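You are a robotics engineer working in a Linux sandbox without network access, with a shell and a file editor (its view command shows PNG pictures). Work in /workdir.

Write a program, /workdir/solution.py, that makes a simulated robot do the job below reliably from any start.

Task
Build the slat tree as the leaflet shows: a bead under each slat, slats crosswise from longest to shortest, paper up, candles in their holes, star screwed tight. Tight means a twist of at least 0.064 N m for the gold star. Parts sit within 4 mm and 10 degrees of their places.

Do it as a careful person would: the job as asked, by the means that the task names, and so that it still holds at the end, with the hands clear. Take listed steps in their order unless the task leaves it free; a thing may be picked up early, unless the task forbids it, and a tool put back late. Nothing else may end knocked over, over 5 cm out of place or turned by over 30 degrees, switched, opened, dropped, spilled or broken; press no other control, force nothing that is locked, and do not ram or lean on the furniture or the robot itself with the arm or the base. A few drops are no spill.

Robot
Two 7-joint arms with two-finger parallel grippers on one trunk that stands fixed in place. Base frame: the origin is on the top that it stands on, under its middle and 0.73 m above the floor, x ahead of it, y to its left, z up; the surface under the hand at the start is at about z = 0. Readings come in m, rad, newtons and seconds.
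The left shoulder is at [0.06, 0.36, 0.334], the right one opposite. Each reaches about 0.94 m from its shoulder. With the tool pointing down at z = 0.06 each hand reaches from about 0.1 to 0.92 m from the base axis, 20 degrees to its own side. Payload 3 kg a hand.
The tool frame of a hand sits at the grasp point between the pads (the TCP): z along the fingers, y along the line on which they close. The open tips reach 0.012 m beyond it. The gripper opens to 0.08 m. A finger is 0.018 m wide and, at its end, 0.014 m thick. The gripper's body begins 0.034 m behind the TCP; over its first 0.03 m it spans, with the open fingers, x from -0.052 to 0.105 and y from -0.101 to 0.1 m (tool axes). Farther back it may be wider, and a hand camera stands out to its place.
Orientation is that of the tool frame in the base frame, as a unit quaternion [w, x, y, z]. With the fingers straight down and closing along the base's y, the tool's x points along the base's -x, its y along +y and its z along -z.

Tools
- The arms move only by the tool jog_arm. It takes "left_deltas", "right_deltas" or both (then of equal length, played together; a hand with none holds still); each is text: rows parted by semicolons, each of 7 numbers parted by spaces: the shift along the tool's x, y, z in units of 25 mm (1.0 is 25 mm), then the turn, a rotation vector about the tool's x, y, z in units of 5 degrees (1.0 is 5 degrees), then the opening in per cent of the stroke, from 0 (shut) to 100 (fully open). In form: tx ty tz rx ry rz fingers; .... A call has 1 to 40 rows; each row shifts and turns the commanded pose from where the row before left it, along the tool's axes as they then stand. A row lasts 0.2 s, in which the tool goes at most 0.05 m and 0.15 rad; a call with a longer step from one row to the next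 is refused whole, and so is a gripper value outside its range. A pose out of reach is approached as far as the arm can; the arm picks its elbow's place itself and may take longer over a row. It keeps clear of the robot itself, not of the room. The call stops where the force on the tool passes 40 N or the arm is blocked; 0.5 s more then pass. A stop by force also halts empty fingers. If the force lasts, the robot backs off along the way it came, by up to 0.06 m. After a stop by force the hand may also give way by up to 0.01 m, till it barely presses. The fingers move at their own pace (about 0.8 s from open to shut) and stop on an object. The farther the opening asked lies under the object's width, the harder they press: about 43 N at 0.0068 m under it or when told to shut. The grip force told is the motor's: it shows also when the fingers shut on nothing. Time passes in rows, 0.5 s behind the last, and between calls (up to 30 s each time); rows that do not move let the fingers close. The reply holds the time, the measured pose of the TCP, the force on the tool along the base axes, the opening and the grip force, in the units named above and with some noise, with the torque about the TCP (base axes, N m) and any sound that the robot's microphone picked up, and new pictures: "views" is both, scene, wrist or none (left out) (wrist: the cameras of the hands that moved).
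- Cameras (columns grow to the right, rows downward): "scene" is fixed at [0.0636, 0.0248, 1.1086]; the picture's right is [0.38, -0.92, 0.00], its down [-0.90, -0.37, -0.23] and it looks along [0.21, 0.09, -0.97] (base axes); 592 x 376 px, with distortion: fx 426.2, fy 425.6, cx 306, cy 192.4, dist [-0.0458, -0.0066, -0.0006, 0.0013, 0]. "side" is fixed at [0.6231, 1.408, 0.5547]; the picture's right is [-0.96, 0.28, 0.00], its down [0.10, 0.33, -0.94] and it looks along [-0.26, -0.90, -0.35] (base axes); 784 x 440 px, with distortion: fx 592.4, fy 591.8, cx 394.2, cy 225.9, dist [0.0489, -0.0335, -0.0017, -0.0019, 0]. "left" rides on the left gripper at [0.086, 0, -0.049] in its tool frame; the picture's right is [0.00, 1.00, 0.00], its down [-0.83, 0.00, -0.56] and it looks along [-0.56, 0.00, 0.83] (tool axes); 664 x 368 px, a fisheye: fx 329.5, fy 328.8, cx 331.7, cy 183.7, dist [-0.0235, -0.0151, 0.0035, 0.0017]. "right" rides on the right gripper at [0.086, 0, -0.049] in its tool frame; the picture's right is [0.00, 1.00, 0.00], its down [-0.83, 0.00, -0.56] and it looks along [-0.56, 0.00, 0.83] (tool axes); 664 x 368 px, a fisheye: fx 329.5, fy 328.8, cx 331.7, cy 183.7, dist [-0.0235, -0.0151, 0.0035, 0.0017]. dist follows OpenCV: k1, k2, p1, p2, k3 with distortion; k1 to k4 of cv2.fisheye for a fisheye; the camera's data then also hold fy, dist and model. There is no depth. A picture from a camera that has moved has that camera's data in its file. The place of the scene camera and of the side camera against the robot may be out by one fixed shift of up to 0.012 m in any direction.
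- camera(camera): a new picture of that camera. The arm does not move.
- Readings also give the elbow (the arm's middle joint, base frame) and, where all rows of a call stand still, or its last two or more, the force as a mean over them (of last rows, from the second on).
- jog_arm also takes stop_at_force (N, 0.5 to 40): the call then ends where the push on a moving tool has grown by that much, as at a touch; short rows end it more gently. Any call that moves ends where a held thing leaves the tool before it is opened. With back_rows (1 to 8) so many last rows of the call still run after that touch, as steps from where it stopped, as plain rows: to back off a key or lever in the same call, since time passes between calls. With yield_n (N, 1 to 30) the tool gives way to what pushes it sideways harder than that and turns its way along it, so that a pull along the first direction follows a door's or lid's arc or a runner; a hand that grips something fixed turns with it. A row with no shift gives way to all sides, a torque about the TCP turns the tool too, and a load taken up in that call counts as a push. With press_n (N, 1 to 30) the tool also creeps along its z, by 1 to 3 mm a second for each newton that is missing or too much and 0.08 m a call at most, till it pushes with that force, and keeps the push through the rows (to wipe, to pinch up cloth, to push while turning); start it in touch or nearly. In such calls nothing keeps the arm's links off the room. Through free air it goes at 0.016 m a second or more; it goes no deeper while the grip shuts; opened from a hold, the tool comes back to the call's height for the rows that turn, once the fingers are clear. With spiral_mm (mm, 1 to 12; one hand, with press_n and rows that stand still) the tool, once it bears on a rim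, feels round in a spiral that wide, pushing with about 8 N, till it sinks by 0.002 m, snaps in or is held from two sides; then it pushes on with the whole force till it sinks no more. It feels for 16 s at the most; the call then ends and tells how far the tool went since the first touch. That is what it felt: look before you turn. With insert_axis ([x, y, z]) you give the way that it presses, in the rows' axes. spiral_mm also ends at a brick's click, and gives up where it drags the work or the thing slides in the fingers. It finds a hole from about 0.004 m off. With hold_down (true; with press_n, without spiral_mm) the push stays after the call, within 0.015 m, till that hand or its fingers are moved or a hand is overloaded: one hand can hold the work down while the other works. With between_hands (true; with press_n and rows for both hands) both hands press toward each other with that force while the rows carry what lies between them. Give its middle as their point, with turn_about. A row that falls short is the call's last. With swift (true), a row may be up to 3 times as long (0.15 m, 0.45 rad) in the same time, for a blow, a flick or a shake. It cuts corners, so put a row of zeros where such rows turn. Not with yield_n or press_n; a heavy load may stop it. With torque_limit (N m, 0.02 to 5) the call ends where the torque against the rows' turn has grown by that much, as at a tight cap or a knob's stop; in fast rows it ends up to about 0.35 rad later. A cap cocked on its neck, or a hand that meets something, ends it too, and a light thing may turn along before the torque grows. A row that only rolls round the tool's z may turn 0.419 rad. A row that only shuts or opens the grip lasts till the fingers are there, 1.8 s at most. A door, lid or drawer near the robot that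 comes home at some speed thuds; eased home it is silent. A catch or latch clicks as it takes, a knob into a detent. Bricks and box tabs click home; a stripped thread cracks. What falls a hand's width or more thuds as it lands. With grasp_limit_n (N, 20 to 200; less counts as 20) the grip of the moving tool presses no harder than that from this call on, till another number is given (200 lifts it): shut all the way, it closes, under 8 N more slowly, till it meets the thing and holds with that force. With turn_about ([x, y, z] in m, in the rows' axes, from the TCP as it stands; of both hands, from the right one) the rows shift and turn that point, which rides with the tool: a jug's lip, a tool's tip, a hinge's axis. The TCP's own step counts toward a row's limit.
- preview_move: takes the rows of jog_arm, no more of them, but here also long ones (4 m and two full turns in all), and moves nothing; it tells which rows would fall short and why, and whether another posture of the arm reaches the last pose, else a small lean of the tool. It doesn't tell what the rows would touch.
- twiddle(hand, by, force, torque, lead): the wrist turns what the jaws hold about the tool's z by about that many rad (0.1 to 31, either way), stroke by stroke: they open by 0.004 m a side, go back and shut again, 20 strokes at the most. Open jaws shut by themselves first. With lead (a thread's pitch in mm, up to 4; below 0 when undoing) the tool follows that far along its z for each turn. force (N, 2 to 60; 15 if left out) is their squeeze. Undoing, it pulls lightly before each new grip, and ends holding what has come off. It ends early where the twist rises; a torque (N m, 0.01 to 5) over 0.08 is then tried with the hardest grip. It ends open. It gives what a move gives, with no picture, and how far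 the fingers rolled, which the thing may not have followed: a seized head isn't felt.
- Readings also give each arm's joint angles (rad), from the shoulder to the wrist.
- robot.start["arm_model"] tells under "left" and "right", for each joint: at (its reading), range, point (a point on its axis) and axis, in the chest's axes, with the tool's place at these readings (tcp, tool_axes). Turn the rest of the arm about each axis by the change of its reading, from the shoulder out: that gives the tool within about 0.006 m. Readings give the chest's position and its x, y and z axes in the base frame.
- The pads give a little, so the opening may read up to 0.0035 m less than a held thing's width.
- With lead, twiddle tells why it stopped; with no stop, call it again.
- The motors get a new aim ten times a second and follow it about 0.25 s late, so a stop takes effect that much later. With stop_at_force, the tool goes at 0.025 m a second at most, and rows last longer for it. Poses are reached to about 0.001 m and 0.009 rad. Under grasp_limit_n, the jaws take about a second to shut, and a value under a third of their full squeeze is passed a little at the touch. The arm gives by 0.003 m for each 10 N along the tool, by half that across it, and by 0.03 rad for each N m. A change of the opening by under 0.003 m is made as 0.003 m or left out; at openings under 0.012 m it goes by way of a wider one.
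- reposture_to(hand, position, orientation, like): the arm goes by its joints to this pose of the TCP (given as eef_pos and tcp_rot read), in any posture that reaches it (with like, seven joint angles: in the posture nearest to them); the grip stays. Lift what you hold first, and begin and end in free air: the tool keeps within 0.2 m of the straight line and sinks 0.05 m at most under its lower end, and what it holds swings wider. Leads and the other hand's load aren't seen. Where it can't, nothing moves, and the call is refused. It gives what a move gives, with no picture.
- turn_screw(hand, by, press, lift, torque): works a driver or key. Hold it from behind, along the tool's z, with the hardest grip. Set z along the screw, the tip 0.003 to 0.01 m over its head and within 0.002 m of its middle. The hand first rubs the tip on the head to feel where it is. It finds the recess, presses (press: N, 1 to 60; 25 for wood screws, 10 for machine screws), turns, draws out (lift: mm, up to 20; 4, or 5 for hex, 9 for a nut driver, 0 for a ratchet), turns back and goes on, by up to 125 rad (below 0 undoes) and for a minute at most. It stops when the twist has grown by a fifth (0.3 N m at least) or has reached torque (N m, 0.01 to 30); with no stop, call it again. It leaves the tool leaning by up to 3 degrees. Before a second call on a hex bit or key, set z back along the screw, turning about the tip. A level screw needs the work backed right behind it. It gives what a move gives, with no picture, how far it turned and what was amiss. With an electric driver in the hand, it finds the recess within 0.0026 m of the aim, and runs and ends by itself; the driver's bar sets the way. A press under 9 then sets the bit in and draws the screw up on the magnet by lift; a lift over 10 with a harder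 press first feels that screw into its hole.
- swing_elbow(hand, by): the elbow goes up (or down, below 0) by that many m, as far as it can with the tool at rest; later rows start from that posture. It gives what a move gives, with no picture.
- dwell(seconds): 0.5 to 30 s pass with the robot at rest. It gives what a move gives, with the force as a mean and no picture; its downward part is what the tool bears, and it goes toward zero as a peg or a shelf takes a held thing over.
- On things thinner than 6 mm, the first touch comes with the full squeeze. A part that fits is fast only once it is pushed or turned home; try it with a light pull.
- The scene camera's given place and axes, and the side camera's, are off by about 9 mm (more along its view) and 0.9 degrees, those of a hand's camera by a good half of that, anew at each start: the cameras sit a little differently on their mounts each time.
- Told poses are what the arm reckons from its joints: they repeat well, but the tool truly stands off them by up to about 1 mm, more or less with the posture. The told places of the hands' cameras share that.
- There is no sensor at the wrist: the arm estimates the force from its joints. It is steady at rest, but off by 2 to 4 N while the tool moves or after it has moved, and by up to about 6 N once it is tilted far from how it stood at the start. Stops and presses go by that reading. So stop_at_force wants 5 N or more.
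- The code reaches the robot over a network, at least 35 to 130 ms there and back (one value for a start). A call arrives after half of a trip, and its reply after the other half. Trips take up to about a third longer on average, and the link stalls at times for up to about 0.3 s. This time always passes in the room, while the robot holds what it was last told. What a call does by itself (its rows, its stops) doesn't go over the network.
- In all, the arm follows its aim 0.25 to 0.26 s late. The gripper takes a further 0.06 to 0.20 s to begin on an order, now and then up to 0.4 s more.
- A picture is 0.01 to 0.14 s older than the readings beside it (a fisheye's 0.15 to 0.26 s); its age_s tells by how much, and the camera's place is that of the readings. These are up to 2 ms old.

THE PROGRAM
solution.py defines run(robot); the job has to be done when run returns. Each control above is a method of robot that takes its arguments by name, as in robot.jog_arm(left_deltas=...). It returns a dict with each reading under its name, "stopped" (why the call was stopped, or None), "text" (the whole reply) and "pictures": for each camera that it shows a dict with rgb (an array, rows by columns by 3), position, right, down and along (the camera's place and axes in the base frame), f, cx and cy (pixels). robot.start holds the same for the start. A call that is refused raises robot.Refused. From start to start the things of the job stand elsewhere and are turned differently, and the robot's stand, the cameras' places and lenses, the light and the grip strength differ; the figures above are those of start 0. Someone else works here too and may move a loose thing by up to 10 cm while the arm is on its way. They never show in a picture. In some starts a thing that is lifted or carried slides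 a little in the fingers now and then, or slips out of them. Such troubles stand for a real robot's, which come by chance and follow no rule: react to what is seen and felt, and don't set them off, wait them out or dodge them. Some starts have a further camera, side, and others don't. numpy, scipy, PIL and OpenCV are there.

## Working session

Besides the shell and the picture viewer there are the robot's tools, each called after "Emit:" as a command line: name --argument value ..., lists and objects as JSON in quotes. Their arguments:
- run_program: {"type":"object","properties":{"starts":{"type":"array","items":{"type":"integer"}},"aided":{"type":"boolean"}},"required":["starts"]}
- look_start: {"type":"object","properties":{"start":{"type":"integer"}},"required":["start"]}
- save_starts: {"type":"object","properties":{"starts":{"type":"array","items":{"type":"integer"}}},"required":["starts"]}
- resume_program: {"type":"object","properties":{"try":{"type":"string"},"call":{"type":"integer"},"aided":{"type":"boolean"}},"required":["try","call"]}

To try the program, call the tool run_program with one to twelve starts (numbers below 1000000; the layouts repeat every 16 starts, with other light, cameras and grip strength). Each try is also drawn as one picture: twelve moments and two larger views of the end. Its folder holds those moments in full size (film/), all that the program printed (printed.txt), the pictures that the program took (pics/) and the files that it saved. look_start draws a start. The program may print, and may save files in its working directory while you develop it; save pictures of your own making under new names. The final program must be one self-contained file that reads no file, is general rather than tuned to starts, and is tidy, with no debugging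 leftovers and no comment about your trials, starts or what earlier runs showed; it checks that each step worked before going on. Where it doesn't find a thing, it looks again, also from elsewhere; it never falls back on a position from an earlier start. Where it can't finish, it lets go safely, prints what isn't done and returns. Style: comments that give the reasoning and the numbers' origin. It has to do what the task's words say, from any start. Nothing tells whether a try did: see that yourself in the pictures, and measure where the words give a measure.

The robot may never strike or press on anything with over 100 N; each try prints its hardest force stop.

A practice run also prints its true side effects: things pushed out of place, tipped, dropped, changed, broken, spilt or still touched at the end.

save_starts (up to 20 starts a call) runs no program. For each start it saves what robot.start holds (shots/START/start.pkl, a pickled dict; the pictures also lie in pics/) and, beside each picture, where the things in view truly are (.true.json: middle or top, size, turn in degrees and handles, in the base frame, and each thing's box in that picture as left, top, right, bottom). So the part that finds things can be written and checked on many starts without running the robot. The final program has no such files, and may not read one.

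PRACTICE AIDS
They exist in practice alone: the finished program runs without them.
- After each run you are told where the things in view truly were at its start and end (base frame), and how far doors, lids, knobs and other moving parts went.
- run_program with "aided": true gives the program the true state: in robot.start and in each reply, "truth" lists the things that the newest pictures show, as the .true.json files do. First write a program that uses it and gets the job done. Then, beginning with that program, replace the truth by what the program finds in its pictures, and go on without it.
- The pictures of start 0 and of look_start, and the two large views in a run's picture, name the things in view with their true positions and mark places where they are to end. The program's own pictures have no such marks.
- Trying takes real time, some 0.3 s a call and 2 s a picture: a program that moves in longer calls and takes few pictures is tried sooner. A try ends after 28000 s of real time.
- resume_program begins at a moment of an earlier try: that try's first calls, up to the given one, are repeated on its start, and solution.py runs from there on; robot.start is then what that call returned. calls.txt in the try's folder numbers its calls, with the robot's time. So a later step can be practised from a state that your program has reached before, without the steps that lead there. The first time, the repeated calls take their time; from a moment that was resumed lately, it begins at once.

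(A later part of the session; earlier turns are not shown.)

View /workdir/tmp/endA.png

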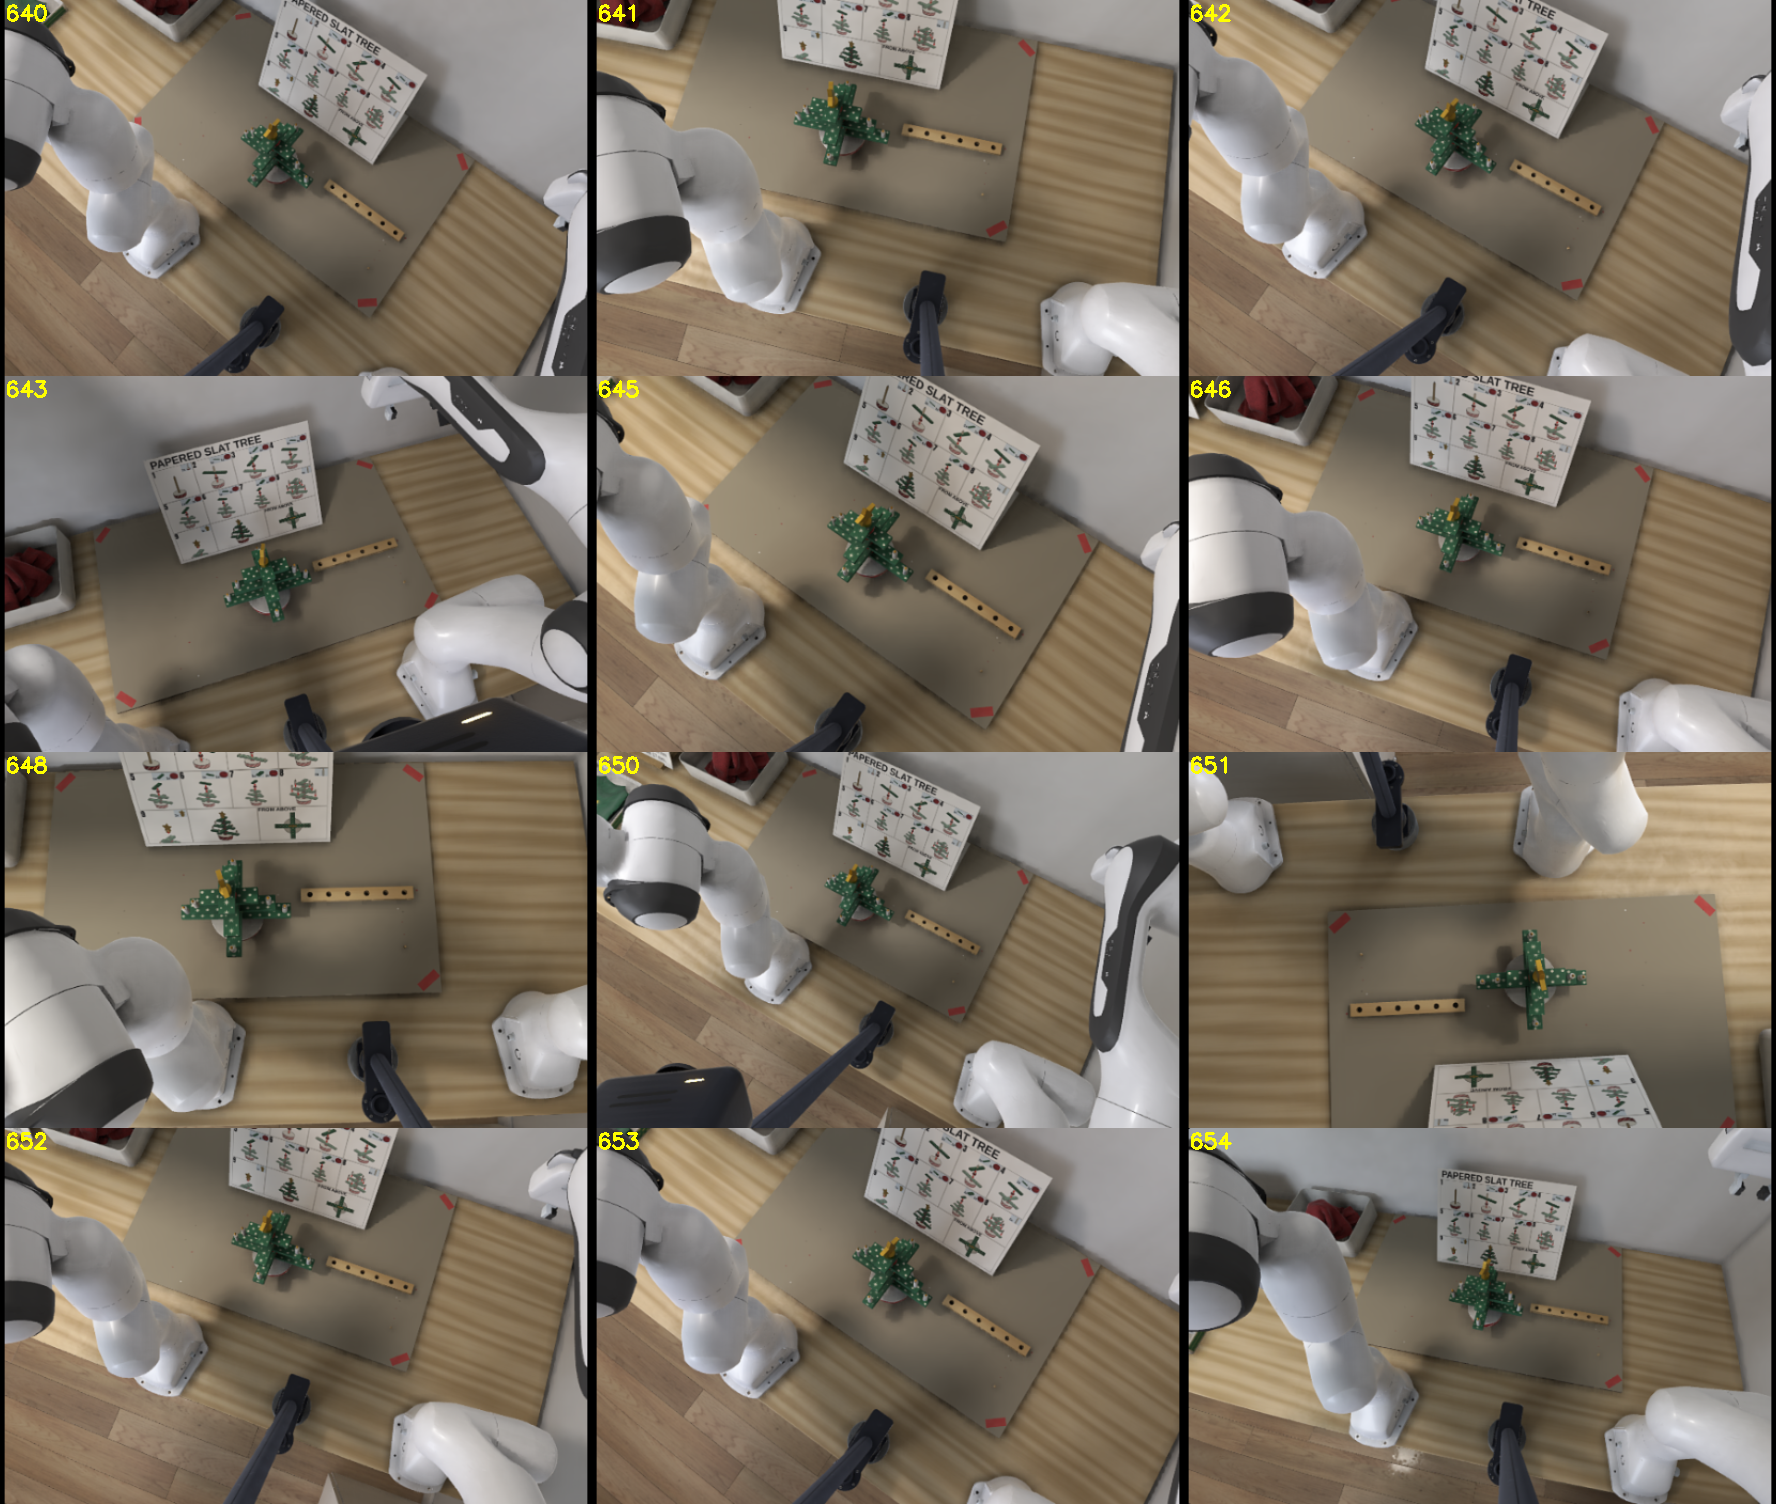

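View /workdir/tmp/endB.png

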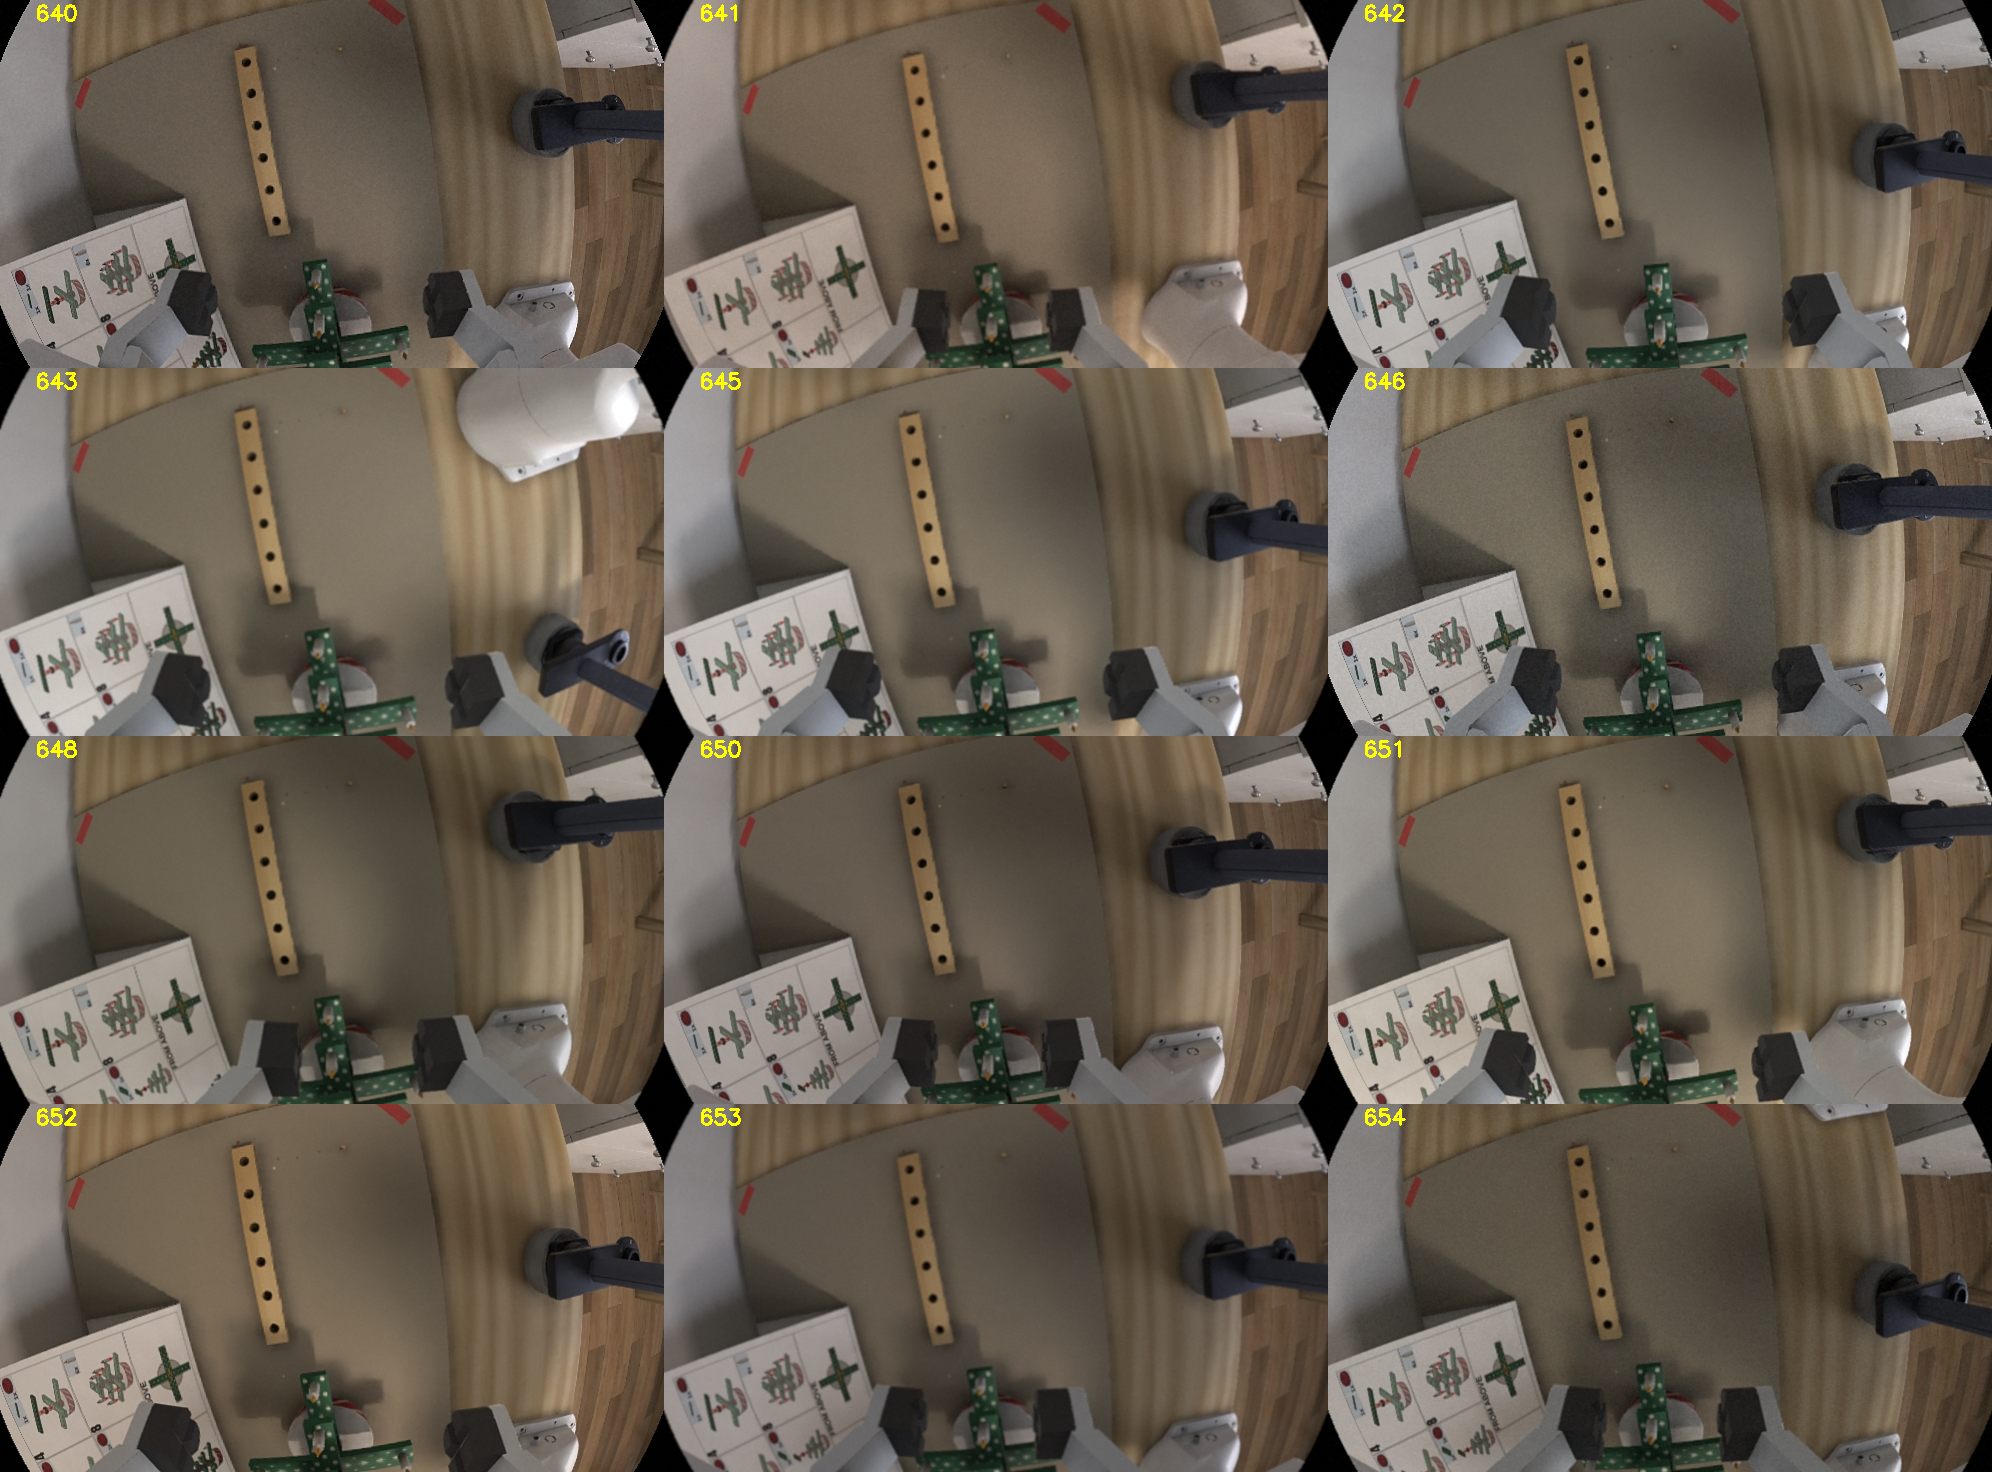

